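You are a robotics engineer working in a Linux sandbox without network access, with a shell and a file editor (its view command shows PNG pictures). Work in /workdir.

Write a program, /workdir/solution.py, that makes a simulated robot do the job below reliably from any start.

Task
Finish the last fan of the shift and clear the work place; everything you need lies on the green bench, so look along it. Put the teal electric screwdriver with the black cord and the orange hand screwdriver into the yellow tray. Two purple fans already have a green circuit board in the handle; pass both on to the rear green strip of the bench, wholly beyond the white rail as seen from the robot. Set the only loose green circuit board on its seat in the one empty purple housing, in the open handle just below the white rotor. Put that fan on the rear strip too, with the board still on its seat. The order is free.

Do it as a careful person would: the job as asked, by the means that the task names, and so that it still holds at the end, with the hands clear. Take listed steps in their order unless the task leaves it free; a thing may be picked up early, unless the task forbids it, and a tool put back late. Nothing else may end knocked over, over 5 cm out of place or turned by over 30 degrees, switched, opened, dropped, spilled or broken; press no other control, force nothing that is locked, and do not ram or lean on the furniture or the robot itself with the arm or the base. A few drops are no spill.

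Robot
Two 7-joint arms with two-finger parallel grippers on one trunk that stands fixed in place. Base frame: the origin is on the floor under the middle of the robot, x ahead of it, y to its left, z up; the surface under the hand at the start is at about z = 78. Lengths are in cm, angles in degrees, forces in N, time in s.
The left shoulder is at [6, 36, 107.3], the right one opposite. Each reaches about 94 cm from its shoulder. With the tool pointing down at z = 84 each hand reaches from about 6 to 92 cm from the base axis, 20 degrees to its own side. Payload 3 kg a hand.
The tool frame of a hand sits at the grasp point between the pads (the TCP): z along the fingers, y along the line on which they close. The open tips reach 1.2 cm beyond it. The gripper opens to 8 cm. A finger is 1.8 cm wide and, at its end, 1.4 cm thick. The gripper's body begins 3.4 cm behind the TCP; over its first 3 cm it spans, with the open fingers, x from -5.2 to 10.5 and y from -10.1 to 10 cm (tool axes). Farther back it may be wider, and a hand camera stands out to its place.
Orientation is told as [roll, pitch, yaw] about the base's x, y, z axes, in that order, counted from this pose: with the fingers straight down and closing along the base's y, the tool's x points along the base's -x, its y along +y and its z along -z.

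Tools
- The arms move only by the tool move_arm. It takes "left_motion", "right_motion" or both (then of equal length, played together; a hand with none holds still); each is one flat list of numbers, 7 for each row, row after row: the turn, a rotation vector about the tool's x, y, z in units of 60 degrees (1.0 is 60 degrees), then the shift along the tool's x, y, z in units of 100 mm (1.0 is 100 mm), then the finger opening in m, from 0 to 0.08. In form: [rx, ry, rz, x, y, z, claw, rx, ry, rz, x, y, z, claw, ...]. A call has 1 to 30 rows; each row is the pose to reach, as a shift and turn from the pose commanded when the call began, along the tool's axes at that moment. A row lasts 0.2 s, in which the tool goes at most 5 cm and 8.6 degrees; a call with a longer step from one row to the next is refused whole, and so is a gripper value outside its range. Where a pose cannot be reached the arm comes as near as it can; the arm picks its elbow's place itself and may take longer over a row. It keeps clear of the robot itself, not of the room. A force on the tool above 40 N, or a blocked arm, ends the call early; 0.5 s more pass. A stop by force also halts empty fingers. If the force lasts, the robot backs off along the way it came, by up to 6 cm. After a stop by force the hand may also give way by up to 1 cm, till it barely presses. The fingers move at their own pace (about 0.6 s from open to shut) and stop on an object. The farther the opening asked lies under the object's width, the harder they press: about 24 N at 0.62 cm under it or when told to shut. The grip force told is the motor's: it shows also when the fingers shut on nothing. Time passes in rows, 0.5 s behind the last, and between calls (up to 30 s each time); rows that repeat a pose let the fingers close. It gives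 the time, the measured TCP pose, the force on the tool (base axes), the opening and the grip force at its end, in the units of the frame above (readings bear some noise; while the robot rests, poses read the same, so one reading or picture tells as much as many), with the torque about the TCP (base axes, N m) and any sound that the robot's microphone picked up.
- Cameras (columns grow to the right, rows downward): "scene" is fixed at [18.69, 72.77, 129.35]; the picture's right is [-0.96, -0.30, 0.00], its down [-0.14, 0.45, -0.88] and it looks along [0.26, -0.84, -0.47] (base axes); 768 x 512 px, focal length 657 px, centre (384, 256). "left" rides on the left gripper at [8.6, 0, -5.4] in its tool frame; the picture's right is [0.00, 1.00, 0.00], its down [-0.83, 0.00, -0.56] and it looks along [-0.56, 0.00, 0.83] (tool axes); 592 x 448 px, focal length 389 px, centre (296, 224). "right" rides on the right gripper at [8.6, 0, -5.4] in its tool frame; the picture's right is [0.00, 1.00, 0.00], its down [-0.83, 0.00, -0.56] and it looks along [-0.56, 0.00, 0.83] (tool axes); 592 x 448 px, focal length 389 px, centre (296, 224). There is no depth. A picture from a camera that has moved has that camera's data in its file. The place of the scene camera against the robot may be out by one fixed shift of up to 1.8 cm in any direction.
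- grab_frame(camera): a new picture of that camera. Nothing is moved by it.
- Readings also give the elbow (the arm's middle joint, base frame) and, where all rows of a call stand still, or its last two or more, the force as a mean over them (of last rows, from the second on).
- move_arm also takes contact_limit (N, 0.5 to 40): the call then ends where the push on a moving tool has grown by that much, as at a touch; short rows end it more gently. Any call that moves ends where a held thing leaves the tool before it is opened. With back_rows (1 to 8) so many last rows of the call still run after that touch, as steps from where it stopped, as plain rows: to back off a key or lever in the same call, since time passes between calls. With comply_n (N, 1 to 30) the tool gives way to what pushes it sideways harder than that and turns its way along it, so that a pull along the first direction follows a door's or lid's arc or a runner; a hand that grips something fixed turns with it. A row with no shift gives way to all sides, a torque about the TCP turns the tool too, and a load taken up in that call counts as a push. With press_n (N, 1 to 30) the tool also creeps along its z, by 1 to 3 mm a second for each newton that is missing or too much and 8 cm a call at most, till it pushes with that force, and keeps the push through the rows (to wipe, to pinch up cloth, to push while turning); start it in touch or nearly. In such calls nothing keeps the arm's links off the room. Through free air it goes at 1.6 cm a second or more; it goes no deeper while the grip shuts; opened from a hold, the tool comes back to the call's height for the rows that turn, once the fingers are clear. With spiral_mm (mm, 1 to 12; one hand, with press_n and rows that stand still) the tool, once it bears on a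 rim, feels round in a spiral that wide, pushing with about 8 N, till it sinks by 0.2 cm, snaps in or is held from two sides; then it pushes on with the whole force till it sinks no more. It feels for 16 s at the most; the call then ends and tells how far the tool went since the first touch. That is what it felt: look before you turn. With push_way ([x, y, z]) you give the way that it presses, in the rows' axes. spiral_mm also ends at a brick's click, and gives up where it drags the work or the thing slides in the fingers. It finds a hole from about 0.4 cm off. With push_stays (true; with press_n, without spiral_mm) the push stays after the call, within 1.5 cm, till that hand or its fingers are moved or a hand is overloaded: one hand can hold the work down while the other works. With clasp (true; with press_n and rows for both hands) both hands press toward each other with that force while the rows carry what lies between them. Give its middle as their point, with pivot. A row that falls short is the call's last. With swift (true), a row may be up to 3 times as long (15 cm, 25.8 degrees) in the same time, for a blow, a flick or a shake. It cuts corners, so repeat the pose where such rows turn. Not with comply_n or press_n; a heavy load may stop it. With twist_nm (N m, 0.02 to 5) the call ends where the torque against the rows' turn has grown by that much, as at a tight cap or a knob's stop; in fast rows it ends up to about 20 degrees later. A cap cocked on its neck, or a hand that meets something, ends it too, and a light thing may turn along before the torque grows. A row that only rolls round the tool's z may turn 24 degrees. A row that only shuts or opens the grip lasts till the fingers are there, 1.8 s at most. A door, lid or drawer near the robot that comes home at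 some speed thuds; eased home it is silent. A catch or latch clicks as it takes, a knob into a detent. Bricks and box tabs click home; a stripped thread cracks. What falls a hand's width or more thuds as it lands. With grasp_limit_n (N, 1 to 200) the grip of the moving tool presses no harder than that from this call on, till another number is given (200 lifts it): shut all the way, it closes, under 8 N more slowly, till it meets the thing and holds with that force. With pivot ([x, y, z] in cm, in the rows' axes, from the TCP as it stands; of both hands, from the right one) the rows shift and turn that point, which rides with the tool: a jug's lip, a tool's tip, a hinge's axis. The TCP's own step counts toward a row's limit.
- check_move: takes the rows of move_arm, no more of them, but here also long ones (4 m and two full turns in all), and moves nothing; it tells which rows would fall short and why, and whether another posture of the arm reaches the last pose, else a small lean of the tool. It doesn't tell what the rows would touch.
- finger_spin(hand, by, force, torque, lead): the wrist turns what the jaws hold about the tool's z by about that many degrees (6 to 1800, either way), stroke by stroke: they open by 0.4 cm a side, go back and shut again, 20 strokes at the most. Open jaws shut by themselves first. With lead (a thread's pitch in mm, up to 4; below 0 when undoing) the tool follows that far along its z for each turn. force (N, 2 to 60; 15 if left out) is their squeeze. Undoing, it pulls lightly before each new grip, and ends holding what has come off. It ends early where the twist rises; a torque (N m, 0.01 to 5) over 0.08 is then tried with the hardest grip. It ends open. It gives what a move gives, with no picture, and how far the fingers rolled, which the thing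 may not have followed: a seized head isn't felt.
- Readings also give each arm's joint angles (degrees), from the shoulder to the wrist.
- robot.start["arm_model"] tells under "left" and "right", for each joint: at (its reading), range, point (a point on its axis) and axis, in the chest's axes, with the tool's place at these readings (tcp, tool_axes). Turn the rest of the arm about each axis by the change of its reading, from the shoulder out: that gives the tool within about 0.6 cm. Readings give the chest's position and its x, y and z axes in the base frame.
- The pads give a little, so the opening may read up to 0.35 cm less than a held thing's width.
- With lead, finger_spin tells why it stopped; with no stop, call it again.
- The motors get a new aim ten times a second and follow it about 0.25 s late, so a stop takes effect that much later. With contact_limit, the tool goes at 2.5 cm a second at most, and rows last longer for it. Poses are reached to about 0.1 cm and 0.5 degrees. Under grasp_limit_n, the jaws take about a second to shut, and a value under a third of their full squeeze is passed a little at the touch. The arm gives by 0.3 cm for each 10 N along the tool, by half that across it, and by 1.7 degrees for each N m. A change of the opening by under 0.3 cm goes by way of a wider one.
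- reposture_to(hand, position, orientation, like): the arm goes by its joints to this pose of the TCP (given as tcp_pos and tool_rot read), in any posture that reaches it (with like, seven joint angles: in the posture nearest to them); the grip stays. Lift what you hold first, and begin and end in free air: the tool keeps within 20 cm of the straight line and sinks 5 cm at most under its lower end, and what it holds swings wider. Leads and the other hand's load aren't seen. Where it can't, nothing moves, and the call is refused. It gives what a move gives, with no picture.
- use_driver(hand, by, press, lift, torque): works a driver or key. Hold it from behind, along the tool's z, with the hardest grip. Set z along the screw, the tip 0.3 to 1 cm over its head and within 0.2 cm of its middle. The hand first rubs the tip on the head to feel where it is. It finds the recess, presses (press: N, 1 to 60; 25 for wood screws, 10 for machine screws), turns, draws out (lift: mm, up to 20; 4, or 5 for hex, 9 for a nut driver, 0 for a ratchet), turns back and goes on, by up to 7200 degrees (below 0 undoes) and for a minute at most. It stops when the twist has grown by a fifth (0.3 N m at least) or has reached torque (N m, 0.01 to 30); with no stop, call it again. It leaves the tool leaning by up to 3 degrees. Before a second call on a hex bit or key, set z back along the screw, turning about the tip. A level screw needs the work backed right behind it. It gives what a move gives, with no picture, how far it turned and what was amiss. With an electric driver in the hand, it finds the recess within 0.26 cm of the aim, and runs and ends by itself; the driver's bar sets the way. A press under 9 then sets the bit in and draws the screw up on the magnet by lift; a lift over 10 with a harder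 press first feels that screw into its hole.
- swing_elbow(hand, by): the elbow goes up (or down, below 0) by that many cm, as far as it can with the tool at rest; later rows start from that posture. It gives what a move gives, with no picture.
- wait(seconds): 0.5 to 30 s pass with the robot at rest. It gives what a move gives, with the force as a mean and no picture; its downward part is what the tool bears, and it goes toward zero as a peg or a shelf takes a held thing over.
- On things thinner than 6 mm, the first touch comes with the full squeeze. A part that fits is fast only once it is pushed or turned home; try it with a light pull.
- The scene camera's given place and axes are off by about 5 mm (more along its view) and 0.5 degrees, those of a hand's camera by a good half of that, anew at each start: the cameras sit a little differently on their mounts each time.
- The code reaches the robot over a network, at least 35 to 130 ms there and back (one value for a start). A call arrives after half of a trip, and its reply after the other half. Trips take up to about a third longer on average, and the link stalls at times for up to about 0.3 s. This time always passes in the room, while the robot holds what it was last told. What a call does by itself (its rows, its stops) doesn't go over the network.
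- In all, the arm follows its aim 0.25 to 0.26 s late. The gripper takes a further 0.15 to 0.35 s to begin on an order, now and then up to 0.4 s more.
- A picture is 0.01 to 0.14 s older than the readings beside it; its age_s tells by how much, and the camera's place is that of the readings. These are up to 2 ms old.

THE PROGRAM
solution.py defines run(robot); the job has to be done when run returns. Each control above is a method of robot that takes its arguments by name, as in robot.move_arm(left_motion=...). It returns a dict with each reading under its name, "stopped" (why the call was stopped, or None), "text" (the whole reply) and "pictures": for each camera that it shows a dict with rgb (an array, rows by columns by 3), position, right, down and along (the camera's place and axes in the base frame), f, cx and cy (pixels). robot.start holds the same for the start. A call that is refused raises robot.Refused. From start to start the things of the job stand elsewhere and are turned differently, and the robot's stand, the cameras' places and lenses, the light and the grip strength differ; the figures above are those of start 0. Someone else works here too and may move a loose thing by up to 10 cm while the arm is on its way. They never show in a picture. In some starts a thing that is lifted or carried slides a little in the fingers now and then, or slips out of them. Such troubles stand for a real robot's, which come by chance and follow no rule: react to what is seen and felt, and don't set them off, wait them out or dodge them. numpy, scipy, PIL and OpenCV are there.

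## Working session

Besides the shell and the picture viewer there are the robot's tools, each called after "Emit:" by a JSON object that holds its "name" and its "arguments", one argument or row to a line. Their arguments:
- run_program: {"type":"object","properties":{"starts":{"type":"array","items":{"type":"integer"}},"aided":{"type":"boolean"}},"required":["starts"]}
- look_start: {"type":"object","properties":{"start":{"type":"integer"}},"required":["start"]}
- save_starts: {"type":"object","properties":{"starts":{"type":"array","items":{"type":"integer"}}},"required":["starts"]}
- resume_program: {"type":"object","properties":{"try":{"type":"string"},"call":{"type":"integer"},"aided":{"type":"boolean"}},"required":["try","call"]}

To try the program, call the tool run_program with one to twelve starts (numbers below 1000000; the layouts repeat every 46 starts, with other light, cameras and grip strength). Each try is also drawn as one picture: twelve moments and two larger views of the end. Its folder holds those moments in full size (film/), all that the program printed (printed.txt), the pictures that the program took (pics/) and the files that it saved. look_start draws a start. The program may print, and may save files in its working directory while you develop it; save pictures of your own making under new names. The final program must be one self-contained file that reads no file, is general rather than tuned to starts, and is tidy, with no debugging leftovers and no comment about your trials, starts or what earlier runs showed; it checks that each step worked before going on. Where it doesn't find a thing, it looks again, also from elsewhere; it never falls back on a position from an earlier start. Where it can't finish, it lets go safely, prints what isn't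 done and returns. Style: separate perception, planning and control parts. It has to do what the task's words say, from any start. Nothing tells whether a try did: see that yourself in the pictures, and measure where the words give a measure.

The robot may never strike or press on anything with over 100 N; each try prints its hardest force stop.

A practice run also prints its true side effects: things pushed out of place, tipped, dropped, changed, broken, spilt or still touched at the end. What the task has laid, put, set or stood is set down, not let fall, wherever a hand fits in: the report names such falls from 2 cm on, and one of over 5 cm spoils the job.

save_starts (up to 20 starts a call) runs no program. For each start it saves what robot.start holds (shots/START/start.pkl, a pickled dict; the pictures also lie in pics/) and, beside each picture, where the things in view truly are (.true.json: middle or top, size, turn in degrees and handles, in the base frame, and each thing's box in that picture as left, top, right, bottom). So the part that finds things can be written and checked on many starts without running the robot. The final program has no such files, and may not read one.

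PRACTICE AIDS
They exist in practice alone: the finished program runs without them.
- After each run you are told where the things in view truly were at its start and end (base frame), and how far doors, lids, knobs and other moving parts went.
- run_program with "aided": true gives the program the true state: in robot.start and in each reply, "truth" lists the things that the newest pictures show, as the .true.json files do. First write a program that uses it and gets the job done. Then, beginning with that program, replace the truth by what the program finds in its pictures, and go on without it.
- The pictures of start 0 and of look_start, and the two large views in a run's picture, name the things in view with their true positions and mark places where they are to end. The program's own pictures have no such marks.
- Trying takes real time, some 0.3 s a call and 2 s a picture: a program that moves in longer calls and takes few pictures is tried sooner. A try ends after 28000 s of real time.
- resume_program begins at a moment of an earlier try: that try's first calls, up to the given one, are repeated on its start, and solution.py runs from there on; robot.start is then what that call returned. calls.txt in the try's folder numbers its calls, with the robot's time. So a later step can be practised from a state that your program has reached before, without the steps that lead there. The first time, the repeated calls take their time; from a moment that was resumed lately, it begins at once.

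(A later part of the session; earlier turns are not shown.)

```bash
cd /workdir; cat src/a_head* src/b_models* src/c0_view*
```

```text
"""Finish the last fan and clear the bench.

Lengths are in cm and angles in degrees, in the robot's base frame unless a name says otherwise.
The parts: geometry, models of the things, perception, planning, control, and the job itself.
"""
from collections import Counter
from contextlib import contextmanager, suppress
from dataclasses import dataclass, replace
from functools import cached_property
from itertools import product

import cv2
import numpy as np
from scipy import ndimage
from scipy.optimize import least_squares
from scipy.spatial.transform import Rotation

# ----------------------------------------------------------------------------------------------
# Geometry
# ----------------------------------------------------------------------------------------------

BENCH_Z = 78.0
TRAVEL_Z = BENCH_Z + 12.0
UP = np.array([0.0, 0.0, 1.0])
TOOL_DOWN = np.diag([-1.0, 1.0, -1.0])
CAMERA_OFFSET = np.array([8.6, 0.0, -5.4])
CAMERA_AXIS = np.array([-0.5624, 0.0, 0.8269])
CAMERA_LEAN = 34.22
TIP_LENGTH = 1.2
WIDE_OPEN = 8.0
RELEASE = 0.9


def wrap(angle):
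    return (angle + 180.0) % 360.0 - 180.0


@dataclass(frozen=True)
class Pose:
    """A frame: its origin, and its turn as yaw about z after pitch about y after roll about x."""
    pos: np.ndarray
    yaw: float = 0.0
    pitch: float = 0.0
    roll: float = 0.0

    @staticmethod
    def of(pos, rot):
        angles = np.arctan2([rot[1, 0], -rot[2, 0], rot[2, 1]], [rot[0, 0], np.hypot(rot[0, 0], rot[1, 0]), rot[2, 2]])
        return Pose(np.array(pos, float), *np.degrees(angles))

    @cached_property
    def rot(self):
        angles = np.radians([self.yaw, self.pitch, self.roll])
        (cy, cp, cr), (sy, sp, sr) = np.cos(angles), np.sin(angles)
        return np.array([[cy * cp, cy * sp * sr - sy * cr, cy * sp * cr + sy * sr],
                         [sy * cp, sy * sp * sr + cy * cr, sy * sp * cr - cy * sr],
                         [-sp, cp * sr, cp * cr]])

    @property
    def values(self):
        return np.r_[self.pos, self.yaw, self.pitch, self.roll]

    @property
    def tool_axes(self):
        return self.rot @ TOOL_DOWN

    @property
    def tilt(self):
        return float(np.degrees(np.arccos(np.clip(self.rot[2, 2], -1.0, 1.0))))

    def world(self, points):
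        return np.asarray(points, float) @ self.rot.T + self.pos

    def local(self, points):
        return (np.asarray(points, float) - self.pos) @ self.rot

    def __matmul__(self, other):
        return Pose.of(self.world(other.pos), self.rot @ other.rot)

    def inverse(self):
        return Pose.of(self.local(np.zeros(3)), self.rot.T)

    def shifted(self, shift):
        return replace(self, pos=self.pos + shift)

    def raised(self, height):
        return self.shifted(UP * height)

    def turned(self, angle):
        return replace(self, yaw=self.yaw + angle)

    def backed(self, length):
        """Shifted along its own z."""
        return self.shifted(self.rot[:, 2] * length)

    def at_height(self, z):
        return self.raised(z - self.pos[2])


def pose(x, y, z, yaw=0.0, pitch=0.0, roll=0.0):
    return Pose(np.array([x, y, z], float), yaw, pitch, roll)


def turn_between(first, second):
    return float(np.degrees(Rotation.from_matrix(first.rot.T @ second.rot).magnitude()))


def distance(first, second):
    return float(np.linalg.norm(first.pos - second.pos))


def gaps(points, discs):
    """For each point and each disc (x, y, radius, ...), the level distance to the disc's rim."""
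    return np.linalg.norm(points[..., None, :2] - discs[:, :2], axis=-1) - discs[:, 2]


# ----------------------------------------------------------------------------------------------
# Models of the things, each in its own frame
# ----------------------------------------------------------------------------------------------

@dataclass(frozen=True)
class Patch:
    """Level points that should answer to a colour layer."""
    layer: str
    points: np.ndarray
    weight: float


@dataclass(frozen=True)
class Edge:
    """Points of an outline; the colour layer rises along their normals."""
    layer: str
    points: np.ndarray
    normals: np.ndarray


def spread(low, high, spacing):
    count = max(1, round(abs(high - low) / spacing))
    return low + (high - low) * (np.arange(count) + 0.5) / count


def area(layer, xs, ys, z, spacing, weight=1.0):
    x, y = np.meshgrid(spread(*xs, spacing), spread(*ys, spacing))
    return Patch(layer, np.c_[x.ravel(), y.ravel(), np.full(x.size, z)], weight)


def circle_points(centre, radius, z, count, arc=(0.0, 360.0)):
    angles = np.radians(spread(*arc, (arc[1] - arc[0]) / count))
    return np.c_[centre[0] + radius * np.cos(angles), centre[1] + radius * np.sin(angles), np.full(count, z)]


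def hoop(layer, centre, radius, z, count, weight=1.0, arc=(0.0, 360.0)):
    return Patch(layer, circle_points(centre, radius, z, count, arc), weight)


def line(layer, start, end, z, spacing=0.2):
    """A straight edge whose left side answers more strongly."""
    start, run = np.array(start, float), np.subtract(end, start)
    length = np.linalg.norm(run)
    points = start + np.outer(spread(0.0, 1.0, spacing / length), run)
    normal = np.array([-run[1], run[0], 0.0]) / length
    return [Edge(layer, np.c_[points, np.full(len(points), z)], np.tile(normal, (len(points), 1)))]


def box(layer, xs, ys, z, inside=1, sides="SENW", spacing=0.15):
    """The edges of a rectangle that answers more (inside=1) or less (-1) than what is around it."""
    (x0, x1), (y0, y1) = xs, ys
    runs = {"S": ((x0, y0), (x1, y0)), "E": ((x1, y0), (x1, y1)), "N": ((x1, y1), (x0, y1)), "W": ((x0, y1), (x0, y0))}
    return [edge for side in sides for edge in line(layer, *runs[side][::inside], z, spacing)]


def ring(layer, centre, radius, z, inside=1, count=12, arc=(0.0, 360.0)):
    points = circle_points(centre, radius, z, count, arc)
    return [Edge(layer, points, inside * (np.array([*centre, z]) - points) / radius)]


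@dataclass(frozen=True, eq=False)
class Grip:
    """The hand's pose in a thing's frame, its opening beforehand, the width it meets and how hard it presses."""
    pose: Pose
    opening: float
    width: float
    force: float = 200.0


def either_way(place, *details):
    """A grip, and the same one with the camera on the other side."""
    return [Grip(place @ pose(0, 0, 0, turn), *details) for turn in (180.0, 0.0)]


def snug(places, width):
    """Grips for tight places."""
    return [grip for place in places for grip in either_way(place, width + RELEASE, width)]


@dataclass(frozen=True, eq=False)
class Model:
    name: str
    patches: list
    edges: list
    anchor: Patch  # one telling point, from which a search starts
    grain: float  # how coarsely it may be searched for
    outline: list  # discs (x, y, radius, top) that cover it
    span: float = 36.0  # the camera's distance for a close look
    pass_mark: float = 0.72  # the least agreement of a match
    least_support: float = 0.25  # the least share of its edges that a close look has to bear out
    grips: tuple = ()  # lists of grips, the best first
    levels: tuple = (0.0,)  # the heights over the bench of what it may lie on
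    rest: Pose = pose(0, 0, 0)  # how it lies on a level surface
    carry_height: float = 2.2  # how far over the bare bench it is carried

    @cached_property
    def underside(self):
        """Points (x, y, z, radius) under it: the middle of each disc of its outline, and that disc's rim."""
        bottom = -self.rest.pos[2]
        rims = np.vstack([circle_points(disc[:2], disc[2], bottom, 8) for disc in self.outline])
        return np.vstack([[(x, y, bottom, radius) for x, y, radius, _ in self.outline], np.pad(rims, ((0, 0), (0, 1)))])


# The rail's frame has y along it and x away from the robot.
RAIL_HALF_WIDTH, RAIL_TOP = 2.0, 0.8
RAIL = Model(
    "white rail",
    patches=[area("pale", (-1.6, 1.6), (-45.0, 45.0), RAIL_TOP, 1.6, 2.0),
             *(area("bench", xs, (-45.0, 45.0), RAIL_TOP, 1.6) for xs in ((-3.4, -2.6), (2.4, 3.2)))],
    edges=box("ungreen", (-RAIL_HALF_WIDTH, RAIL_HALF_WIDTH), (-45.0, 45.0), RAIL_TOP, sides="EW", spacing=1.5),
    anchor=hoop("pale", (0.0, 0.0), 0.0, RAIL_TOP, 1),
    grain=0.5,
    outline=[],
)

# The hand's frame is that of its Pose: x away from the camera, y across the fingers, z up from the grasp point.
NEAR_FACE = pose(0, 0, 0, pitch=-90.0)


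def finger_blocks(gap):
    """The corners of each finger's pad and of its shank."""
    shapes = ([(-1.15, 0.0), (-1.15, 1.5), (0.8, 0.0), (0.8, 1.6)], [(0.7, 0.8), (0.7, 1.9), (3.4, 0.8), (3.4, 4.6)])
    return [np.array([(x, side * (gap / 2 + y), z) for z, y in shape for x in (-width, width)])
            for side in (-1, 1) for shape, width in zip(shapes, (0.95, 1.2))]


def hand_underside(gap):
    """Points (x, y, z, radius) on the underside of the fingers, the gripper's body and its camera."""
    fingers = [(x, side * (gap / 2 + y), z, 0.0) for side in (-1, 1) for x in (-0.9, 0.9)
               for y, z in ((0.0, -TIP_LENGTH), (1.5, -TIP_LENGTH), (1.9, 0.7), (2.8, 1.6), (3.7, 2.5))]
    body = [(x, y, 3.4, 0.0) for x in np.linspace(-5.2, 5.2, 5) for y in np.linspace(-10.1, 10.1, 9)]
    return np.array(fingers + body + [(x, y, 3.4, 0.0) for x in (-10.5, -8.0) for y in (-3.0, 0.0, 3.0)])


def finger_edges(gap):
    """In the frame NEAR_FACE: each finger's tip and back against the bench, and the seam between it and its pad."""
    edges = []
    for side in (-1, 1):
        tip = [(-0.99, side * (gap / 2 + y)) for y in (0.8, 0.2)][::side]
        seam = [(z, side * (gap / 2 + 0.97)) for z in (-0.6, 0.45)][::side]
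        back = [(z, side * (gap / 2 + 1.48)) for z in (0.45, -0.6)][::side]
        edges += line("ungreen", *tip, 0.78, 0.04) + line("light", *seam, 0.9, 0.08) + line("ungreen", *back, 0.9, 0.1)
    return edges


# A fan lies open side up on its head. x runs across the handle, y towards the head, z up from the foot.
HEAD = (0.0, 4.8)
POSTS = ((-0.139, 0.249), (0.562, -1.767))
BOSSES = ((2.815, 3.284), (-2.783, 3.237))


def wall_edge(side, inset, z, inside, low, high):
    """An edge along the top of a handle wall; the handle narrows towards its end."""
    return line("light", *[(side * (2.155 - inset + 0.0095 * y), y) for y in (low, high)][::side * inside], z, 0.3)


FAN_ENDS = [
    *(edge for boss in BOSSES for edge in ring("light", boss, 0.184, 3.605) + ring("light", boss, 0.077, 3.605, -1)),
    *ring("light", HEAD, 3.54, 3.56, 1, 14, (245, 300)), *ring("light", HEAD, 3.4, 3.58, -1, 20, (245, 345)),
    *ring("light", HEAD, 3.005, 3.6, 1, 20, (250, 345)),
    *(edge for xs in ((1.25, 1.9), (-1.9, -1.25)) for edge in box("light", xs, (-8.235, -8.093), 3.56, sides="SN")),
    *box("light", (-0.95, 0.95), (-8.532, -8.424), 3.46, sides="SN"),
]
FAN_SHELL = [
    *FAN_ENDS,
    *(edge for side, high in ((1, -0.8), (-1, 1.6))
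      for edge in wall_edge(side, 0.0, 3.61, 1, -7.9, high) + wall_edge(side, 0.177, 3.7, -1, -7.9, high)),
    *box("light", (-1.0, 0.9), (-2.4, -2.245), 3.36, sides="SN"), *box("light", (-0.9, 0.8), (0.727, 0.88), 3.36, sides="SN"),
]
# What the hand's camera sees of a fan while the hand holds a board over the seat.
FAN_ASLANT = FAN_ENDS + wall_edge(1, 0.177, 3.7, -1, -7.9, -2.8) + wall_edge(-1, 0.09, 3.7, 1, -7.9, -3.5)
EMPTY_SEAT = [
    *(edge for post in POSTS for edge in ring("light", post, 0.262, 3.065) + ring("light", post, 0.11, 3.065, -1)),
    *box("light", (-0.28, 0.5), (-0.845, -0.125), 2.39, -1),
]
FAN = Model(
    "fan",
    patches=[
        hoop("white", HEAD, 1.0, 5.0, 8, 2.0),
        hoop("pale", HEAD, 3.2, 3.8, 16),
        area("pale", (-1.5, 1.5), (-7.8, -2.8), 3.2, 1.0, 1.5),
        area("pale", (-2.0, -1.9), (-8.0, 1.5), 3.6, 0.9), area("pale", (1.9, 2.0), (-8.0, 1.5), 3.6, 0.9),
        area("bench", (-2.8, -2.6), (-8.0, -0.5), 3.0, 0.8), area("bench", (2.6, 2.8), (-8.0, -0.5), 3.0, 0.8),
        area("bench", (-2.0, 2.0), (-9.1, -8.9), 3.0, 0.8),
        hoop("bench", HEAD, 4.4, 3.0, 10, 0.5, arc=(20, 160)),
    ],
    edges=FAN_SHELL,
    anchor=hoop("white", HEAD, 0.0, 5.0, 1),
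    grain=0.8,
    outline=[(*HEAD, 3.9, 5.0), *((x, y, 1.4, 4.2) for x in (-1.0, 1.0) for y in (-7.4, -5.6, -3.8, -2.0, -0.2))],
    span=18.0,
    least_support=0.4,
    grips=(either_way(pose(0.0, -4.6, 3.0, 90.0), 6.2, 4.2), snug([pose(0.0, y, 3.0, 90.0) for y in (-4.6, -6.3)], 4.2)),
    levels=(0.0, RAIL_TOP),
)

# The board's frame is in the middle of its plate's upper face, with x towards the USB socket.
RINGS = ((-0.31, 1.006), (0.395, -1.004))
CHIPS = (((-1.36, -0.76), (0.44, 0.92)), ((-0.25, 0.055), (0.3, 0.585)), ((-0.66, -0.175), (-1.205, -0.905)))
SOCKETS = (((-1.584, -0.955), (-1.1, -0.1)), ((0.98, 1.585), (-1.355, -0.552)))
USB, COIL = ((0.97, 1.96), (0.19, 1.01)), ((0.28, 0.713), (-0.17, 0.785))
# Held by its narrow white socket, the board leaves its rim free to go into the housing.
SOCKET_GRIPS = either_way(pose(-1.1, -0.6, 0.28, pitch=-6.0) @ pose(0, 0, TIP_LENGTH), 1.5, 0.9, 8.0)
BOARD = Model(
    "circuit board",
    patches=[
        *(hoop("warm", centre, 0.18, 0.0, 6, 0.5) for centre in RINGS),
        *(area("warm", *socket, 0.5, 0.25, 0.7) for socket in SOCKETS),
        area("warm", (0.4, 0.6), (-0.1, 0.7), 0.15, 0.15),
        area("pale", (1.15, 1.85), (0.3, 0.9), 0.27, 0.25),
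        *(area("dim", *chip, 0.1, 0.2, 0.4) for chip in CHIPS),
        area("cool", (-0.8, 0.1), (-0.75, 0.7), 0.0, 0.3, 0.7), area("cool", (0.9, 1.5), (-0.35, 0.0), 0.0, 0.2, 0.3),
        area("busy", (-1.4, 1.4), (-1.2, 1.2), 0.0, 0.5, 0.7),
        hoop("bare", (0.15, 0.0), 2.9, -0.2, 20, 2.0),
    ],
    edges=[
        *(edge for centre in RINGS for edge in ring("light", centre, 0.24, 0.0) + ring("light", centre, 0.11, 0.0, -1)),
        *box("ungreen", *CHIPS[0], 0.05, sides="EW"), *box("ungreen", *CHIPS[1], 0.14), *box("ungreen", *CHIPS[2], 0.09),
        *(edge for socket in SOCKETS for edge in box("light", *socket, 0.525)),
        *box("ungreen", *USB, 0.27),
        *box("warmth", *COIL, 0.15),
    ],
    anchor=hoop("trim", (0.5, 0.3), 0.0, 0.15, 1),
    grain=0.25,
    outline=[(0.15, 0.0, 2.2, 1.0)],
    span=16.0,
    least_support=0.55,
    grips=(SOCKET_GRIPS + either_way(pose(0, 0, 0, pitch=-12.0) @ pose(0.17, 0.45, 0.9, 90.0), 4.8, 3.5, 8.0),),
    levels=(0.0, RAIL_TOP),
    rest=pose(0, 0, 0.44, pitch=12.0),
    carry_height=1.2,
)
# What the hand's own camera sees of a held board, looking over the USB socket at a slant.
HELD_BOARD = [edge for layer, xs, ys, z, inside, sides in (
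    ("ungreen", (1.05, 1.9), (0.156, 1.065), 0.15, 1, "SN"), ("ungreen", (0.89, 1.9), (0.3, 0.9), 0.27, 1, "W"),
    ("ungreen", (1.0, 1.535), (-1.3, -0.6), 0.0, 1, "E"), ("ungreen", (1.05, 1.55), (-1.355, -0.575), 0.525, 1, "SN"),
    ("light", (0.966, 1.55), (-1.3, -0.6), 0.525, 1, "W"), ("warmth", (0.196, 0.68), (-0.158, 0.785), 0.15, 1, "SNW"),
    ("ungreen", (-0.25, 0.055), (0.29, 0.614), 0.14, 1, "SN"), ("ungreen", (-0.66, -0.175), (-1.24, -0.887), 0.09, 1, "SN"),
    ("light", (-1.51, -0.991), (-0.95, -0.25), 0.525, 1, "E"), ("light", (-1.511, -1.071), (-0.95, -0.25), 0.525, -1, "EW"),
) for edge in box(layer, xs, ys, z, inside, sides, 0.08)] + ring("warmth", RINGS[0], 0.256, 0.0, 1, 20)
# Lines on the board that the motor's lead crosses when the board is under it, and when it is past the small socket too.
UNDER_MOTOR_LEAD = np.linspace((0.0, 0.6, 0.4), (1.7, 0.6, 0.4), 30)
BEHIND_SOCKET = np.linspace((0.0, -0.95, 0.525), (1.4, -0.95, 0.525), 30)
SEAT = pose(0.169, -0.76, 3.165)

# Both screwdrivers have x towards the tip and z up from what they lie on.
ELECTRIC = Model(
    "electric screwdriver",
    patches=[
        area("teal", (2.2, 8.0), (-1.9, 0.9), 3.0, 0.9, 2.0), area("teal", (-6.0, -1.0), (1.3, 2.1), 3.0, 0.8),
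        area("teal", (-6.0, -1.0), (-2.2, -1.6), 2.8, 0.8, 0.5), area("teal", (-6.8, -5.8), (-1.2, 0.8), 2.8, 0.7, 0.5),
        area("white", (-4.0, -1.2), (-0.1, 0.8), 3.8, 0.7), area("dark", (9.6, 11.0), (-1.4, 0.5), 2.8, 0.7),
        area("ground", (-6.0, 11.0), (-3.9, -3.7), 1.5, 1.0, 0.7), area("ground", (7.0, 15.0), (2.0, 2.2), 1.5, 1.0, 0.5),
    ],
    edges=[
        *line("teal", (1.0, -2.33), (6.0, -2.25), 1.9, 0.3), *line("teal", (7.5, 1.35), (1.5, 1.5), 1.9, 0.3),
        *line("teal", (-2.0, 2.57), (-4.8, 2.55), 1.9, 0.3), *line("teal", (-5.0, -2.55), (-3.2, -2.6), 1.9, 0.3),
        *line("teal", (8.85, -1.7), (8.85, -0.9), 2.6), *line("teal", (8.85, 0.0), (8.85, 0.8), 2.6),
        *line("teal", (-7.25, 0.2), (-7.25, -1.1), 2.3),
        *box("teal", (-4.2, -0.92), (-1.0, 0.95), 3.8, -1, spacing=0.3),
    ],
    anchor=hoop("teal", (5.0, -0.45), 0.0, 3.0, 1),
    grain=1.0,
    outline=[(-12.0, -0.4, 0.8, 2.5), (-10.8, 2.0, 0.8, 3.2), (-9.3, 0.7, 1.8, 2.8), (-7.0, 0.3, 2.2, 3.6),
             (7.0, -0.45, 2.0, 3.7), (10.0, -0.45, 1.7, 3.4),
             *((x, 0.0, radius, top) for x in (-4.0, -1.5, 1.0, 4.0) for radius, top in ((3.0, 2.9), (2.1, 3.8))),
             (13.0, -0.45, 1.1, 2.5), (15.0, -0.45, 0.9, 2.2), (16.4, -0.45, 0.6, 2.2)],
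    span=26.0,
    pass_mark=0.62,
    grips=(either_way(pose(-0.75, 0.0, 1.9), 7.0, 5.05),
           snug([pose(-0.75, 0.0, z, pitch=pitch) for z in (1.9, 2.5) for pitch in (0.0, 12.0, -12.0)], 5.05),
           snug([pose(7.3, -0.45, z) for z in (1.9, 2.5)], 3.6) + snug([pose(-4.9, 0.0, z) for z in (1.9, 2.5)], 5.05)),
)
MANUAL = Model(
    "hand screwdriver",
    patches=[
        area("orange", (-10.4, -9.2), (-1.2, 1.2), 2.2, 0.5), area("orange", (-2.3, -0.3), (-1.0, 1.0), 2.2, 0.5, 2.0),
        area("drab", (-8.6, -3.0), (-1.1, 1.1), 2.4, 0.7, 2.0), area("drab", (1.0, 8.0), (-0.1, 0.1), 1.4, 0.7, 0.5),
        area("ground", (-10.0, 8.0), (2.2, 2.4), 1.5, 1.2, 0.5), area("ground", (-10.0, 8.0), (-2.4, -2.2), 1.5, 1.2, 0.5),
    ],
    edges=[
        *box("orange", (-2.5, -0.05), (-0.7, 0.7), 2.3, sides="W"), *line("orange", (-0.05, 0.4), (-0.05, 0.9), 1.6),
        *line("orange", (-0.05, -0.9), (-0.05, -0.4), 1.6), *line("orange", (-10.65, 0.5), (-10.65, -0.5), 1.6),
        *box("orange", (-2.3, -0.5), (-1.3, 1.3), 1.5, sides="SN"),
        *box("ungreen", (-9.5, -5.0), (-1.62, 1.62), 1.55, sides="SN", spacing=0.3),
        *box("ungreen", (0.8, 8.2), (-0.28, 0.24), 1.4, sides="SN", spacing=0.5),
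    ],
    anchor=hoop("orange", (-1.3, 0.0), 0.0, 2.2, 1),
    grain=0.7,
    outline=[*((x, 0.0, radius, top) for x in (-9.0, -7.0, -5.0, -3.0, -1.2) for radius, top in ((1.8, 2.4), (1.2, 3.2))),
             *((x, 0.0, 0.9, 1.8) for x in np.linspace(1.0, 9.0, 6))],
    span=24.0,
    grips=(either_way(pose(-4.3, 0.0, 1.9), 5.2, 3.1),
           snug([pose(-4.3, 0.0, z, pitch=pitch) for z in (1.9, 2.3) for pitch in (0.0, 12.0, -12.0)], 3.1),
           snug([pose(x, 0.0, z) for x in (-1.5, -7.0) for z in (1.9, 2.3)], 3.0)),
)

# The tray and the box of screws have y along their length.
TRAY_FLOOR, TRAY_INSIDE = 0.3, np.array([10.0, 15.0])
TRAY = Model(
    "yellow tray",
    patches=[
        *(area("yellow", (x - 0.2, x + 0.2), (-14.0, 14.0), 4.0, 2.0) for x in (-10.2, 10.2)),
        *(area("yellow", (-9.0, 9.0), (y - 0.2, y + 0.2), 4.0, 2.0) for y in (-15.2, 15.2)),
        *(area("unyellow", (x - 0.2, x + 0.2), (-14.0, 14.0), 4.0, 2.0, 0.5) for x in (-12.0, 12.0)),
        *(area("unyellow", (-9.0, 9.0), (y - 0.2, y + 0.2), 4.0, 2.0, 0.5) for y in (-17.0, 17.0)),
    ],
    edges=[*box("yellow", (-11.0, 11.0), (-13.0, 13.0), 3.9, sides="EW", spacing=1.0),
           *box("yellow", (-8.0, 8.0), (-16.0, 16.0), 3.9, sides="SN", spacing=1.0)],
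    anchor=hoop("yellow", (0.0, 0.0), 0.0, TRAY_FLOOR, 1),
    grain=2.0,
    outline=[*((x, y, 0.7, 4.0) for x in (-10.5, 10.5) for y in np.linspace(-15.5, 15.5, 32)),
             *((x, y, 0.7, 4.0) for x in np.linspace(-9.5, 9.5, 20) for y in (-15.5, 15.5))],
)
# Slantwise and side by side, the screwdrivers lie flat in the tray, with room around them for the fingers.
TRAY_LAYOUT = {MANUAL: [pose(5.2, 2.7, TRAY_FLOOR, -74.6)],
               ELECTRIC: [pose(-1.1, -2.1, TRAY_FLOOR, 116.0), pose(-2.2, 2.1, TRAY_FLOOR, -64.5)]}
SCREW_BOX = Model(
    "box of screws",
    patches=[
        area("drab", (-4.2, 4.2), (-7.0, 7.0), 2.8, 1.2, 3.0), area("busy", (-3.5, 3.5), (-6.5, 6.5), 2.5, 1.5),
        *(area("bench", (x - 0.2, x + 0.2), (-7.0, 7.0), 2.0, 1.2, 0.5) for x in (-5.4, 5.4)),
        *(area("bench", (-4.0, 4.0), (y - 0.2, y + 0.2), 2.0, 1.2, 0.5) for y in (-8.2, 8.2)),
    ],
    edges=[],
    anchor=hoop("drab", (0.0, 0.0), 0.0, 2.8, 1),
    grain=1.5,
    outline=[(x, y, 1.7, 3.0) for x in np.linspace(-3.1, 3.1, 4) for y in np.linspace(-6.0, 6.0, 7)],
)


# ----------------------------------------------------------------------------------------------
# Perception
# ----------------------------------------------------------------------------------------------

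def ramp(values, low, high):
    return np.clip((values - low) / (high - low), 0.0, 1.0)


def colour_layers(rgb):
    """For each name, how well each pixel answers to it, mostly from 0 to 1."""
    red, green, blue = cv2.split(rgb.astype(np.float32))
    light = (red + green + blue) / 3.0
    level = light + 15.0
    greenness = np.minimum(green - red, green - blue) / level
    warmth = (red - blue) / level
    mean = cv2.GaussianBlur(light, (0, 0), 1.5)
    busy = ramp(np.sqrt(cv2.GaussianBlur((light - mean) ** 2, (0, 0), 1.5)) / (mean + 15.0), 0.03, 0.12)
    bench = ramp(greenness, 0.02, 0.08)
    neutral = (1.0 - bench) * ramp(np.abs(warmth), 0.45, 0.25)
    warm = ramp(warmth, 0.0, 0.12) * ramp(greenness, 0.2, 0.1)
    yellow = ramp(warmth, 0.25, 0.6) * ramp(green / (red + 1.0), 0.72, 0.82)
    return {
        "light": light / 255.0,
        "warmth": warmth,
        "ungreen": -np.clip(greenness, -0.1, 0.25) * 3.0,
        "bench": bench,
        "ground": np.maximum(bench, yellow),
        "bare": bench * (1.0 - busy),
        "busy": busy,
        "dark": ramp(light, 85.0, 55.0) * ramp(greenness, 0.3, 0.15),
        "pale": neutral * ramp(light, 40.0, 75.0),
        "white": neutral * ramp(light, 110.0, 160.0),
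        "drab": neutral * ramp(light, 200.0, 150.0),
        "dim": ramp(light / (cv2.GaussianBlur(light, (0, 0), 8.0) + 1.0), 1.0, 0.85),
        "warm": warm,
        "trim": warm * busy,
        "cool": 1.0 - warm,
        "yellow": yellow,
        "unyellow": 1.0 - yellow,
        "orange": ramp(warmth, 0.25, 0.5) * ramp(green / (red + 1.0), 0.82, 0.72),
        "red": ramp((red - green) / level, 0.4, 0.7),
        "teal": ramp(-warmth, 0.3, 0.55) * ramp((blue - green) / level, 0.0, 0.1),
    }


class View:
    """One picture of a hand's camera. mount is that camera's correction: a shift, then a turn."""

    def __init__(self, picture, tool, gap, mount):
        self.rgb = np.asarray(picture["rgb"])
        self.tool, self.gap, self.mount = tool, gap, mount
        self.told_position = tool.pos + tool.tool_axes @ CAMERA_OFFSET
        self.told_axes = Rotation.from_matrix(np.array([picture[k] for k in ("right", "down", "along")]).T).as_matrix()
        self.focal = float(picture["f"])
        self.centre = np.array([picture["cx"], picture["cy"]], float) - 0.5
        self.layers = colour_layers(self.rgb)
        self.clear = self.mask(finger_blocks(gap))

    def mask(self, blocks):
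        """The pixels that none of these blocks, given by their corners in the hand's frame, hides."""
        clear = np.ones(self.rgb.shape[:2], np.uint8)
        for corners in blocks:
            cv2.fillConvexPoly(clear, cv2.convexHull(self.project(self.tool.world(corners)).round().astype(np.int32)), 0)
        clear[:2], clear[-2:], clear[:, :2], clear[:, -2:] = 0, 0, 0, 0
        return clear.astype(bool)

    def camera(self, mount=None):
        mount = self.mount if mount is None else mount
        return (self.told_position + self.told_axes @ mount[:3],
                self.told_axes @ Rotation.from_rotvec(mount[3:], degrees=True).as_matrix())

    def project(self, points, mount=None):
        position, axes = self.camera(mount)
        seen = (points - position) @ axes
        return self.centre + self.focal * seen[..., :2] / np.maximum(seen[..., 2:], 0.5)

    def onto_level(self, pixels, z):
        position, axes = self.camera()
        rays = np.c_[(pixels - self.centre) / self.focal, np.ones(len(pixels))] @ axes.T
        return position + rays * ((z - position[2]) / np.minimum(rays[:, 2], -0.05))[:, None]

    def indices(self, pixels):
        height, width = self.clear.shape
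        return (np.clip(pixels[..., 1] + 0.5, 0, height - 1).astype(np.intp),
                np.clip(pixels[..., 0] + 0.5, 0, width - 1).astype(np.intp))

    def shows(self, points):
        return self.clear[self.indices(self.project(points))]

    def sample(self, layer, pixels):
        return ndimage.map_coordinates(self.layers[layer], [pixels[..., 1], pixels[..., 0]], order=1, mode="nearest")
```

```bash
cd /workdir; cat src/c1_fit.py src/c2_search.py src/c3_bench.py
```

```text
@dataclass(frozen=True)
class Fit:
    """A thing's pose, and the share of its outline that the pictures bore out."""
    pose: Pose
    support: float


def find_edge(view, edge, place, reach):
    """Look along an edge's normals for its true place in a picture, up to reach cm either way."""
    pixels = view.project(place.world(edge.points))
    across = (view.project(place.world(edge.points + 0.01 * edge.normals)) - pixels) / 0.01
    along = view.project(place.world(edge.points + 0.01 * np.cross(UP, edge.normals))) - pixels
    normals = along[:, ::-1] * [1.0, -1.0] / np.linalg.norm(along, axis=1, keepdims=True)
    scale = np.sum(normals * across, axis=1)
    normals *= np.sign(scale)[:, None]
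    span = max(2.0, reach * float(np.median(np.abs(scale))))
    offsets = np.arange(-np.ceil(span) - 1.5, np.ceil(span) + 1.6, 0.5)
    probes = pixels[:, None] + offsets[:, None] * normals[:, None]
    profile = sum(view.sample(edge.layer, probes + side * normals[:, None, ::-1] * [1.0, -1.0]) for side in (-1, 0, 1)) / 3
    slope = ndimage.gaussian_filter1d(profile, 1.4, order=1, mode="nearest") * 2.0
    left, middle, right = slope[:, 1:-3], slope[:, 2:-2], slope[:, 3:-1]
    merit = middle * ((middle >= left) & (middle > right)) * np.exp(-0.5 * (offsets[2:-2] / span) ** 2)
    best = np.arange(len(pixels)), merit.argmax(axis=1)
    left, middle, right = left[best], middle[best], right[best]
    found = offsets[2:-2][best[1]] + 0.25 * (right - left) / np.maximum(2 * middle - left - right, 1e-6)
    seen = view.clear[view.indices(probes)].all(axis=1)
    weights = ramp(merit[best], 0.008, 0.04) * seen
    return pixels + normals * (found * (weights > 0))[:, None], normals, weights, seen


def gauss_newton_step(misses, values, weights, tolerance, expected, leeway):
    """One step of a fit that discounts misses beyond the tolerance and leans towards expected values."""
    now = misses(values)
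    jacobian = np.array([misses(values + 1e-3 * nudge) - now for nudge in np.diag(leeway)]).T / 1e-3
    weighted = jacobian.T * (weights / (1.0 + (now / tolerance) ** 2))
    step = np.linalg.solve(weighted @ jacobian + np.eye(len(values)), weighted @ now + (values - expected) / leeway)
    return values - step * leeway


FLAT = np.array([1.0, 1.0, 0.0, 1.0, 0.0, 0.0])
LEVEL = np.array([1.0, 1.0, 1.0, 1.0, 0.0, 0.0])
ROUND = np.array([1.0, 1.0, 1.0, 1.0, 1.0, 0.0])
FREE = np.ones(6)
MOUNT_LEEWAY = np.array([0.3, 0.3, 0.3, 0.15, 0.15, 0.15])


def fit_outline(edges, views, place, freedom=FLAT, reaches=(0.25, 0.12, 0.07, 0.05), calibrate=False):
    """Bring a pose to where the edges meet the pictures; with calibrate, the camera's mount too."""
    points = np.vstack([edge.points for edge in edges])
    state = np.r_[place.values, views[0].mount]
    free = np.flatnonzero(np.r_[freedom, np.full(6, calibrate)])
    start, leeway = state.copy(), np.array([2.0, 2.0, 1.0, 20.0, 10.0, 10.0, *MOUNT_LEEWAY])
    start[6:] *= not calibrate

    def misses(values, matches):
        state[free] = values
        world = pose(*state[:6]).world(points)
        return np.array([np.sum((view.project(world, state[6:] if calibrate else None) - pixels) * normals, axis=1)
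                         for view, (pixels, normals, _, _) in zip(views, matches)])

    for reach in reaches:
        found = [[find_edge(view, edge, pose(*state[:6]), reach) for edge in edges] for view in views]
        matches = [[np.concatenate(part) for part in zip(*in_view)] for in_view in found]
        weights = np.array([match[2] for match in matches])
        for _ in range(3):
            state[free] = gauss_newton_step(lambda values: misses(values, matches).ravel(), state[free], weights.ravel(),
                                            max(0.5, 6.0 * reach), start[free], leeway[free])
        if calibrate:
            views[0].mount[:] = state[6:]
    borne_out = (np.abs(misses(state[free], matches)) < 1.2) & (weights > 0.2)
    seen = np.array([match[3] for match in matches])
    return Fit(pose(*state[:6]), float(borne_out.sum() / max(seen.sum(), 0.4 * seen.size)))


def snap_outline(edges, views, places, radius, freedom=FLAT, tries=3):
    """The best fit within a radius of any of these poses, from the few shifts at which the edges show most contrast."""
    steps = np.arange(-radius, radius + 0.01, 0.08)
    shifts = np.stack([*np.meshgrid(steps, steps), np.zeros((len(steps),) * 2)], axis=-1)
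    contrast = np.zeros((len(places), *shifts.shape[:2]))
    for (place, scores), view, edge in product(zip(places, contrast), views, edges):
        inner, outer = (view.sample(edge.layer, view.project(place.world(edge.points + side * edge.normals) + shifts[:, :, None]))
                        for side in (0.05, -0.05))
        scores += np.clip(inner - outer, -0.15, 0.15).sum(axis=-1)
    peaks = np.argwhere(contrast == ndimage.maximum_filter(contrast, (3, 5, 5)))
    peaks = peaks[np.argsort(-contrast[tuple(peaks.T)])[:tries]]
    starts = [places[k].shifted(shifts[row, column]) for k, row, column in peaks]
    return max((fit_outline(edges, views, start, freedom) for start in starts), key=lambda fit: fit.support)


def agreement(model, views, places):
    """How well the pictures agree, from 0 to 1, with a model at each (x, y, z, yaw, pitch, roll)."""
    points = np.vstack([patch.points for patch in model.patches])
    turns = Rotation.from_euler("ZYX", places[:, 3:], degrees=True).as_matrix()
    world = points @ turns.transpose(0, 2, 1) + places[:, None, :3]
    ends = np.cumsum([len(patch.points) for patch in model.patches])
    total, seen = np.full(world.shape[:2], 0.004, np.float32), np.full(world.shape[:2], 0.01, np.float32)
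    for view in views:
        near = np.flatnonzero(view.shows(world[:, ::12]).any(axis=1))
        rows, columns = view.indices(view.project(world[near]))
        clear = view.clear[rows, columns]
        values = [view.layers[patch.layer][rows[:, end - len(patch.points):end], columns[:, end - len(patch.points):end]]
                  for patch, end in zip(model.patches, ends)]
        total[near] += np.hstack(values) * clear
        seen[near] += clear
    weights = np.concatenate([np.full(len(patch.points), patch.weight / len(patch.points)) for patch in model.patches])
    return (total / seen) @ weights / weights.sum()


def seeds(model, views, level, allowed):
    """Places of the model at rest on a level that put its anchor on a pixel of its colour."""
    anchor = model.rest.world(model.anchor.points[0])
    spots = []
    for view in views:
        rows, columns = np.nonzero((view.layers[model.anchor.layer] > 0.6) & view.clear)
        spots.append(view.onto_level(np.c_[columns, rows], level + anchor[2])[:, :2])
    spots = np.unique(np.round(np.vstack(spots) / model.grain), axis=0) * model.grain
    spots = spots[allowed(spots)] if len(spots) else spots
    turned = [pose(0, 0, level, yaw) @ pose(*-anchor[:2], 0.0) @ model.rest for yaw in range(0, 360, 12)]
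    return np.vstack([np.pad(spots, ((0, 0), (0, 4))) + place.values for place in turned])


def climb(model, views, place, freedom=FLAT):
    """The best agreement near a place, and where it is."""
    moves = np.array(list(product(*[(0.0, -1.0, 1.0) if free else (0.0,) for free in freedom])))
    for size in (0.5,) * int(freedom.sum()) + (0.25, 0.25, 0.25, 0.12, 0.12):
        places = place + moves * size * np.repeat([model.grain, 10.0], 3)
        scores = agreement(model, views, places)
        place = places[scores.argmax()]
    return float(scores.max()), pose(*place)


def search(model, views, allowed, count=1, level=BENCH_Z):
    """The poses of a model's best separate matches; allowed(points) picks where to look."""
    places = seeds(model, views, level, allowed)
    if not len(places):
        return []
    scores = np.concatenate([agreement(model, views, part) for part in np.array_split(places, len(places) // 3000 + 1)])
    found = []
    for _ in range(count + 4):
        if scores.max() <= 0.0:
            break
        place = places[scores.argmax()]
        found.append(climb(model, views, place))
        scores[(np.linalg.norm(places[:, :2] - place[:2], axis=1) < 4.0 * model.grain)
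               & (np.abs(wrap(places[:, 3] - place[3])) < 40.0)] = 0.0
    matches = []
    for score, place in sorted(found, key=lambda match: -match[0]):
        anchor = place.world(model.anchor.points)
        if score > model.pass_mark and all(np.linalg.norm(anchor - other.world(model.anchor.points)) > 5.0 for other in matches):
            matches.append(place)
    return matches[:count]


def refine(model, views, place):
    """A match brought to its edges."""
    fit = max((snap_outline(model.edges, views, [place.raised(level).turned(turn) for turn in (-3, 0, 3)], model.grain)
               for level in model.levels), key=lambda fit: fit.support)
    for start in (place, fit.pose.at_height(BENCH_Z)):
        if model is FAN and fit.support < 0.8:
            leaning = fit_leaning_fan(views, start)
            fit = leaning if leaning.support > fit.support + 0.1 else fit
    return fit


def fit_leaning_fan(views, place):
    """The full pose of a fan that may stand half on the rail."""
    pivot = pose(0.0, -1.0, 3.6)
    places = [(place @ pivot).raised(lift) @ pose(0, 0, 0, *angles) @ pivot.inverse()
              for lift in (0.0, 0.7, 1.4) for angles in product((-2.5, 0.0, 2.5), (-7, 0, 7), range(-12, 13, 3))]
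    return snap_outline(FAN.edges, views, places, 1.3, FREE, tries=8)


def fit_leaning_driver(model, views, place):
    """The full pose of a screwdriver that may lie on the edge of something, from views of both sides."""
    _, place = max((climb(model, views, place.raised(lift).values, ROUND) for lift in (0.0, 1.5, 3.0)), key=lambda match: match[0])
    return snap_outline(model.edges, views, [place], 0.5, ROUND)


def mount_from_fingers(picture, tool):
    """A camera's correction, from where it sees its own open fingers, and the support for it."""
    view = View(picture, tool, WIDE_OPEN, np.zeros(6))
    view.clear = view.mask([])
    fit = fit_outline(finger_edges(WIDE_OPEN), [view], tool @ NEAR_FACE, np.zeros(6), (0.6, 0.4, 0.25, 0.12, 0.07, 0.05), True)
    return view.mount, fit.support


def mount_from_fan(views, fan):
    """Correct the camera that took these views, from all sides of a fan; gives the fan's fit."""
    points = np.vstack([edge.points for edge in FAN_SHELL])[::4]
    pixels = [view.project(snap_outline(FAN_SHELL, [view], [fan], 0.8, LEVEL).pose.world(points)) for view in views]

    def misses(state):
        world = pose(*state[:2], fan.pos[2], state[2]).world(points)
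        return np.r_[np.ravel([view.project(world, state[3:]) for view in views] - np.array(pixels)), 2.0 * state[3:] / MOUNT_LEEWAY]

    state = least_squares(misses, np.r_[fan.pos[:2], fan.yaw, views[0].mount]).x
    views[0].mount[:] = state[3:]
    return fit_outline(FAN_SHELL, views, pose(*state[:2], fan.pos[2], state[2]), FLAT, (0.12, 0.07, 0.05), True)


def find_rail(views):
    places = np.array([(x, 0, BENCH_Z, yaw, 0, 0) for x in np.arange(45.0, 90.0, RAIL.grain) for yaw in np.arange(-10.0, 10.1, 1.0)])
    scores = agreement(RAIL, views, places)
    if scores.max() < RAIL.pass_mark:
        return None
    return fit_outline(RAIL.edges, views, pose(*places[scores.argmax()]), FLAT, (0.8, 0.4)).pose


def emptiness(view, fan):
    """How much more a fan's seat looks bare than covered by a board."""
    return (fit_outline(EMPTY_SEAT, [view], fan, FLAT, (0.1, 0.05)).support
            - snap_outline(BOARD.edges, [view], [fan @ SEAT], 0.3).support)


def fit_tilted_board(views, place):
    """The board's full pose, from views of several sides."""
    starts = [replace(place, pitch=place.pitch + pitch, roll=place.roll + roll)
              for pitch, roll in ((0, 0), (-12, 0), (12, 0), (-8, 8), (-8, -8))]
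    return max((fit_outline(BOARD.edges, views, start, FREE) for start in starts), key=lambda fit: fit.support)


def board_on_fan(view, fan):
    """Where the board lies on a fan, or None."""
    places = [fan.pose @ SEAT]
    for place in search(replace(BOARD, pass_mark=0.0), [view], lambda spots: gaps(spots, fan.discs).min(axis=1) < 0.0,
                        level=fan.pose.pos[2] + 2.9):
        places += [replace(place, pitch=pitch) for pitch in (0.0, 20.0)]
    fit = max((snap_outline(BOARD.edges, [view], [place], 0.4, FREE) for place in places), key=lambda fit: fit.support)
    return fit.pose if fit.support > 0.58 else None


def board_in_hand(view, hold):
    """The hand's true pose in the frame of the board that it holds, or None; hold is what that pose last was."""
    def fits(expected):
        yield fit_outline(HELD_BOARD, [view], expected, FREE, (0.15, 0.1, 0.07, 0.05))
        for pitch, radius in ((0.0, 0.2), (10.0, 0.5), (-10.0, 0.5), (22.0, 0.5), (-22.0, 0.5)):
            yield snap_outline(HELD_BOARD, [view], [expected @ pose(0, 0, 0, pitch=pitch)], radius, FREE)

    return next((fit.pose.inverse() @ view.tool for fit in fits(view.tool @ hold.inverse()) if fit.support > 0.62), None)


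def fan_under_hand(view, fan):
    """A fan's pose as seen past the held board, or None."""
    fit = snap_outline(FAN_ASLANT, [view], [fan.turned(turn) for turn in np.arange(-5.0, 5.1, 2.5)], 0.8, LEVEL)
    return fit.pose if fit.support > 0.6 else None


def lead_crosses(view, points):
    return view.sample("red", view.project(points)).max() > 0.5


def is_near(place, goal, within, degrees):
    return distance(place, goal) < within and turn_between(place, goal) < degrees


def is_seated(board, gap=0.14):
    """Whether a board, given in its fan's frame, lies on the seat or at most a gap above it."""
    off = board.pos - SEAT.pos
    return np.linalg.norm(off[:2]) < 0.25 and off[2] < gap and board.tilt < 3.5 and abs(board.yaw) < 6.0


@dataclass(eq=False)
class Thing:
    """Something on the bench; its pose is None until it has been seen."""
    model: Model
    pose: Pose = None

    @property
    def discs(self):
        return self.discs_at(self.pose)

    def discs_at(self, place):
        """The discs (x, y, radius, top) that would cover it there."""
        outline = np.array(self.model.outline)
        tops = place.world(outline[:, [0, 1, 3]])
        return np.c_[tops[:, :2], outline[:, 2], tops[:, 2]]

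    def middle_at(self, place):
        discs = self.discs_at(place)
        low, high = discs.min(axis=0), discs.max(axis=0)
        return np.r_[(low[:2] + high[:2]) / 2, 0.4 * place.pos[2] + 0.6 * high[3]]

    @contextmanager
    def supposed_at(self, place):
        actual, self.pose = self.pose, place
        try:
            yield
        finally:
            self.pose = actual

    def still_in(self, view):
        fit = fit_outline(self.model.edges, [view], self.pose)
        return fit.support > 0.7 * self.model.least_support and distance(fit.pose, self.pose) < 0.6


class Bench:
    """What is known of the work place."""
    CELLS = np.stack(np.meshgrid(np.arange(10.0, 110.0), np.arange(-90.0, 90.0), BENCH_Z, indexing="ij"), axis=-1)[:, :, 0]

    def __init__(self):
        self.tray, self.screw_box, self.board = Thing(TRAY), Thing(SCREW_BOX), Thing(BOARD)
        self.drivers, self.fans = [Thing(MANUAL), Thing(ELECTRIC)], [Thing(FAN) for _ in range(3)]
        self.large = [self.tray, *self.fans, *self.drivers, self.screw_box]
        self.rail = self.open_fan = None
        self.green = np.zeros(self.CELLS.shape[:2], bool)
        self.top, self.free_space = np.zeros(self.green.shape), np.zeros(self.green.shape)

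    def is_on_fan(self, thing):
        return thing is self.board and thing.pose.pos[2] > BENCH_Z + 2.0

    def obstacles(self, *but):
        things = [thing for thing in (*self.large, self.board) if thing.pose is not None and thing not in but and not self.is_on_fan(thing)]
        return np.vstack([np.empty((0, 4)), *(thing.discs for thing in things)])

    def map_values(self, chart, points):
        return ndimage.map_coordinates(chart, (points[:, :2] - self.CELLS[0, 0, :2]).T, order=1)

    def room(self, points):
        """How far these points are from the bench's edge and from large things of no known kind."""
        return self.map_values(self.free_space, points)

    def read(self, views):
        """Take what is still unknown from views of the whole bench."""
        self.rail = self.rail or find_rail(views)
        for view in views:
            self.green |= view.shows(self.CELLS) & (view.sample("bench", view.project(self.CELLS)) > 0.5)
        cells = cv2.findNonZero(cv2.medianBlur(self.green.astype(np.uint8), 5))
        if cells is not None:
            cv2.fillConvexPoly(self.top, cv2.convexHull(cells), 1.0)
        for thing in self.large:
            if thing.pose is None:
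                thing.pose = next(iter(self.candidates(thing, views)), None)
        covered = gaps(self.CELLS, self.obstacles()).min(axis=-1, initial=np.inf) < 1.5
        self.free_space = ndimage.distance_transform_edt(ndimage.median_filter(self.green | covered, 9))
        if self.board.pose is None:
            self.board.pose = next(iter(self.candidates(self.board, views)), None)

    def matches(self, thing, views, allowed, count):
        """The likeliest poses of a thing on the bench or, for a screwdriver, on top of something."""
        return (search(thing.model, views, allowed, count)
                or (search(thing.model, views, allowed, count, BENCH_Z + 2.0) if thing in self.drivers else []))

    def candidates(self, thing, views):
        """The likeliest poses of a thing, apart from where others lie."""
        others = self.obstacles(thing, self.board, self.tray if thing in self.drivers else None)

        def allowed(spots):
            beside_others = gaps(spots, others).min(axis=1, initial=np.inf) > 0.0
            return beside_others & (self.room(spots) > 1.0 if thing is self.board else self.map_values(self.top, spots) > 0.9)

        return self.matches(thing, views, allowed, 3)

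    def fit_near(self, thing, view, guess):
        """A thing's fit in a close look, or None if it does not lie about where it was guessed to."""
        anchor = guess.world(thing.model.anchor.points)[0, :2]
        places = self.matches(thing, [view], lambda spots: np.linalg.norm(spots - anchor, axis=1) < 3.0, 1)
        return refine(thing.model, [view], places[0]) if places else None

    def may_lean(self, thing, place):
        """Whether a thing that seems to be at this place may lie partly on something else."""
        discs = thing.discs_at(place)
        return (place.pos[2] > BENCH_Z + 1.0 or self.touches_rail(discs)
                or (gaps(discs, self.obstacles(thing)) - discs[:, 2:3]).min(initial=np.inf) < -0.8)

    def past_rail(self, discs):
        """How far each disc lies beyond the rail's far edge."""
        return self.rail.local(discs[:, :3])[:, 0] - discs[:, 2] - RAIL_HALF_WIDTH

    def short_of_rail(self, discs):
        """How far each disc lies before the rail's near edge."""
        return -self.rail.local(discs[:, :3])[:, 0] - discs[:, 2] - RAIL_HALF_WIDTH

    def touches_rail(self, discs):
        return bool((np.maximum(self.past_rail(discs), self.short_of_rail(discs)) < 0.0).any())

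    def in_tray(self, discs):
        return bool((np.abs(self.tray.pose.local(discs[:, :3])[:, :2]) < TRAY_INSIDE).all())
```

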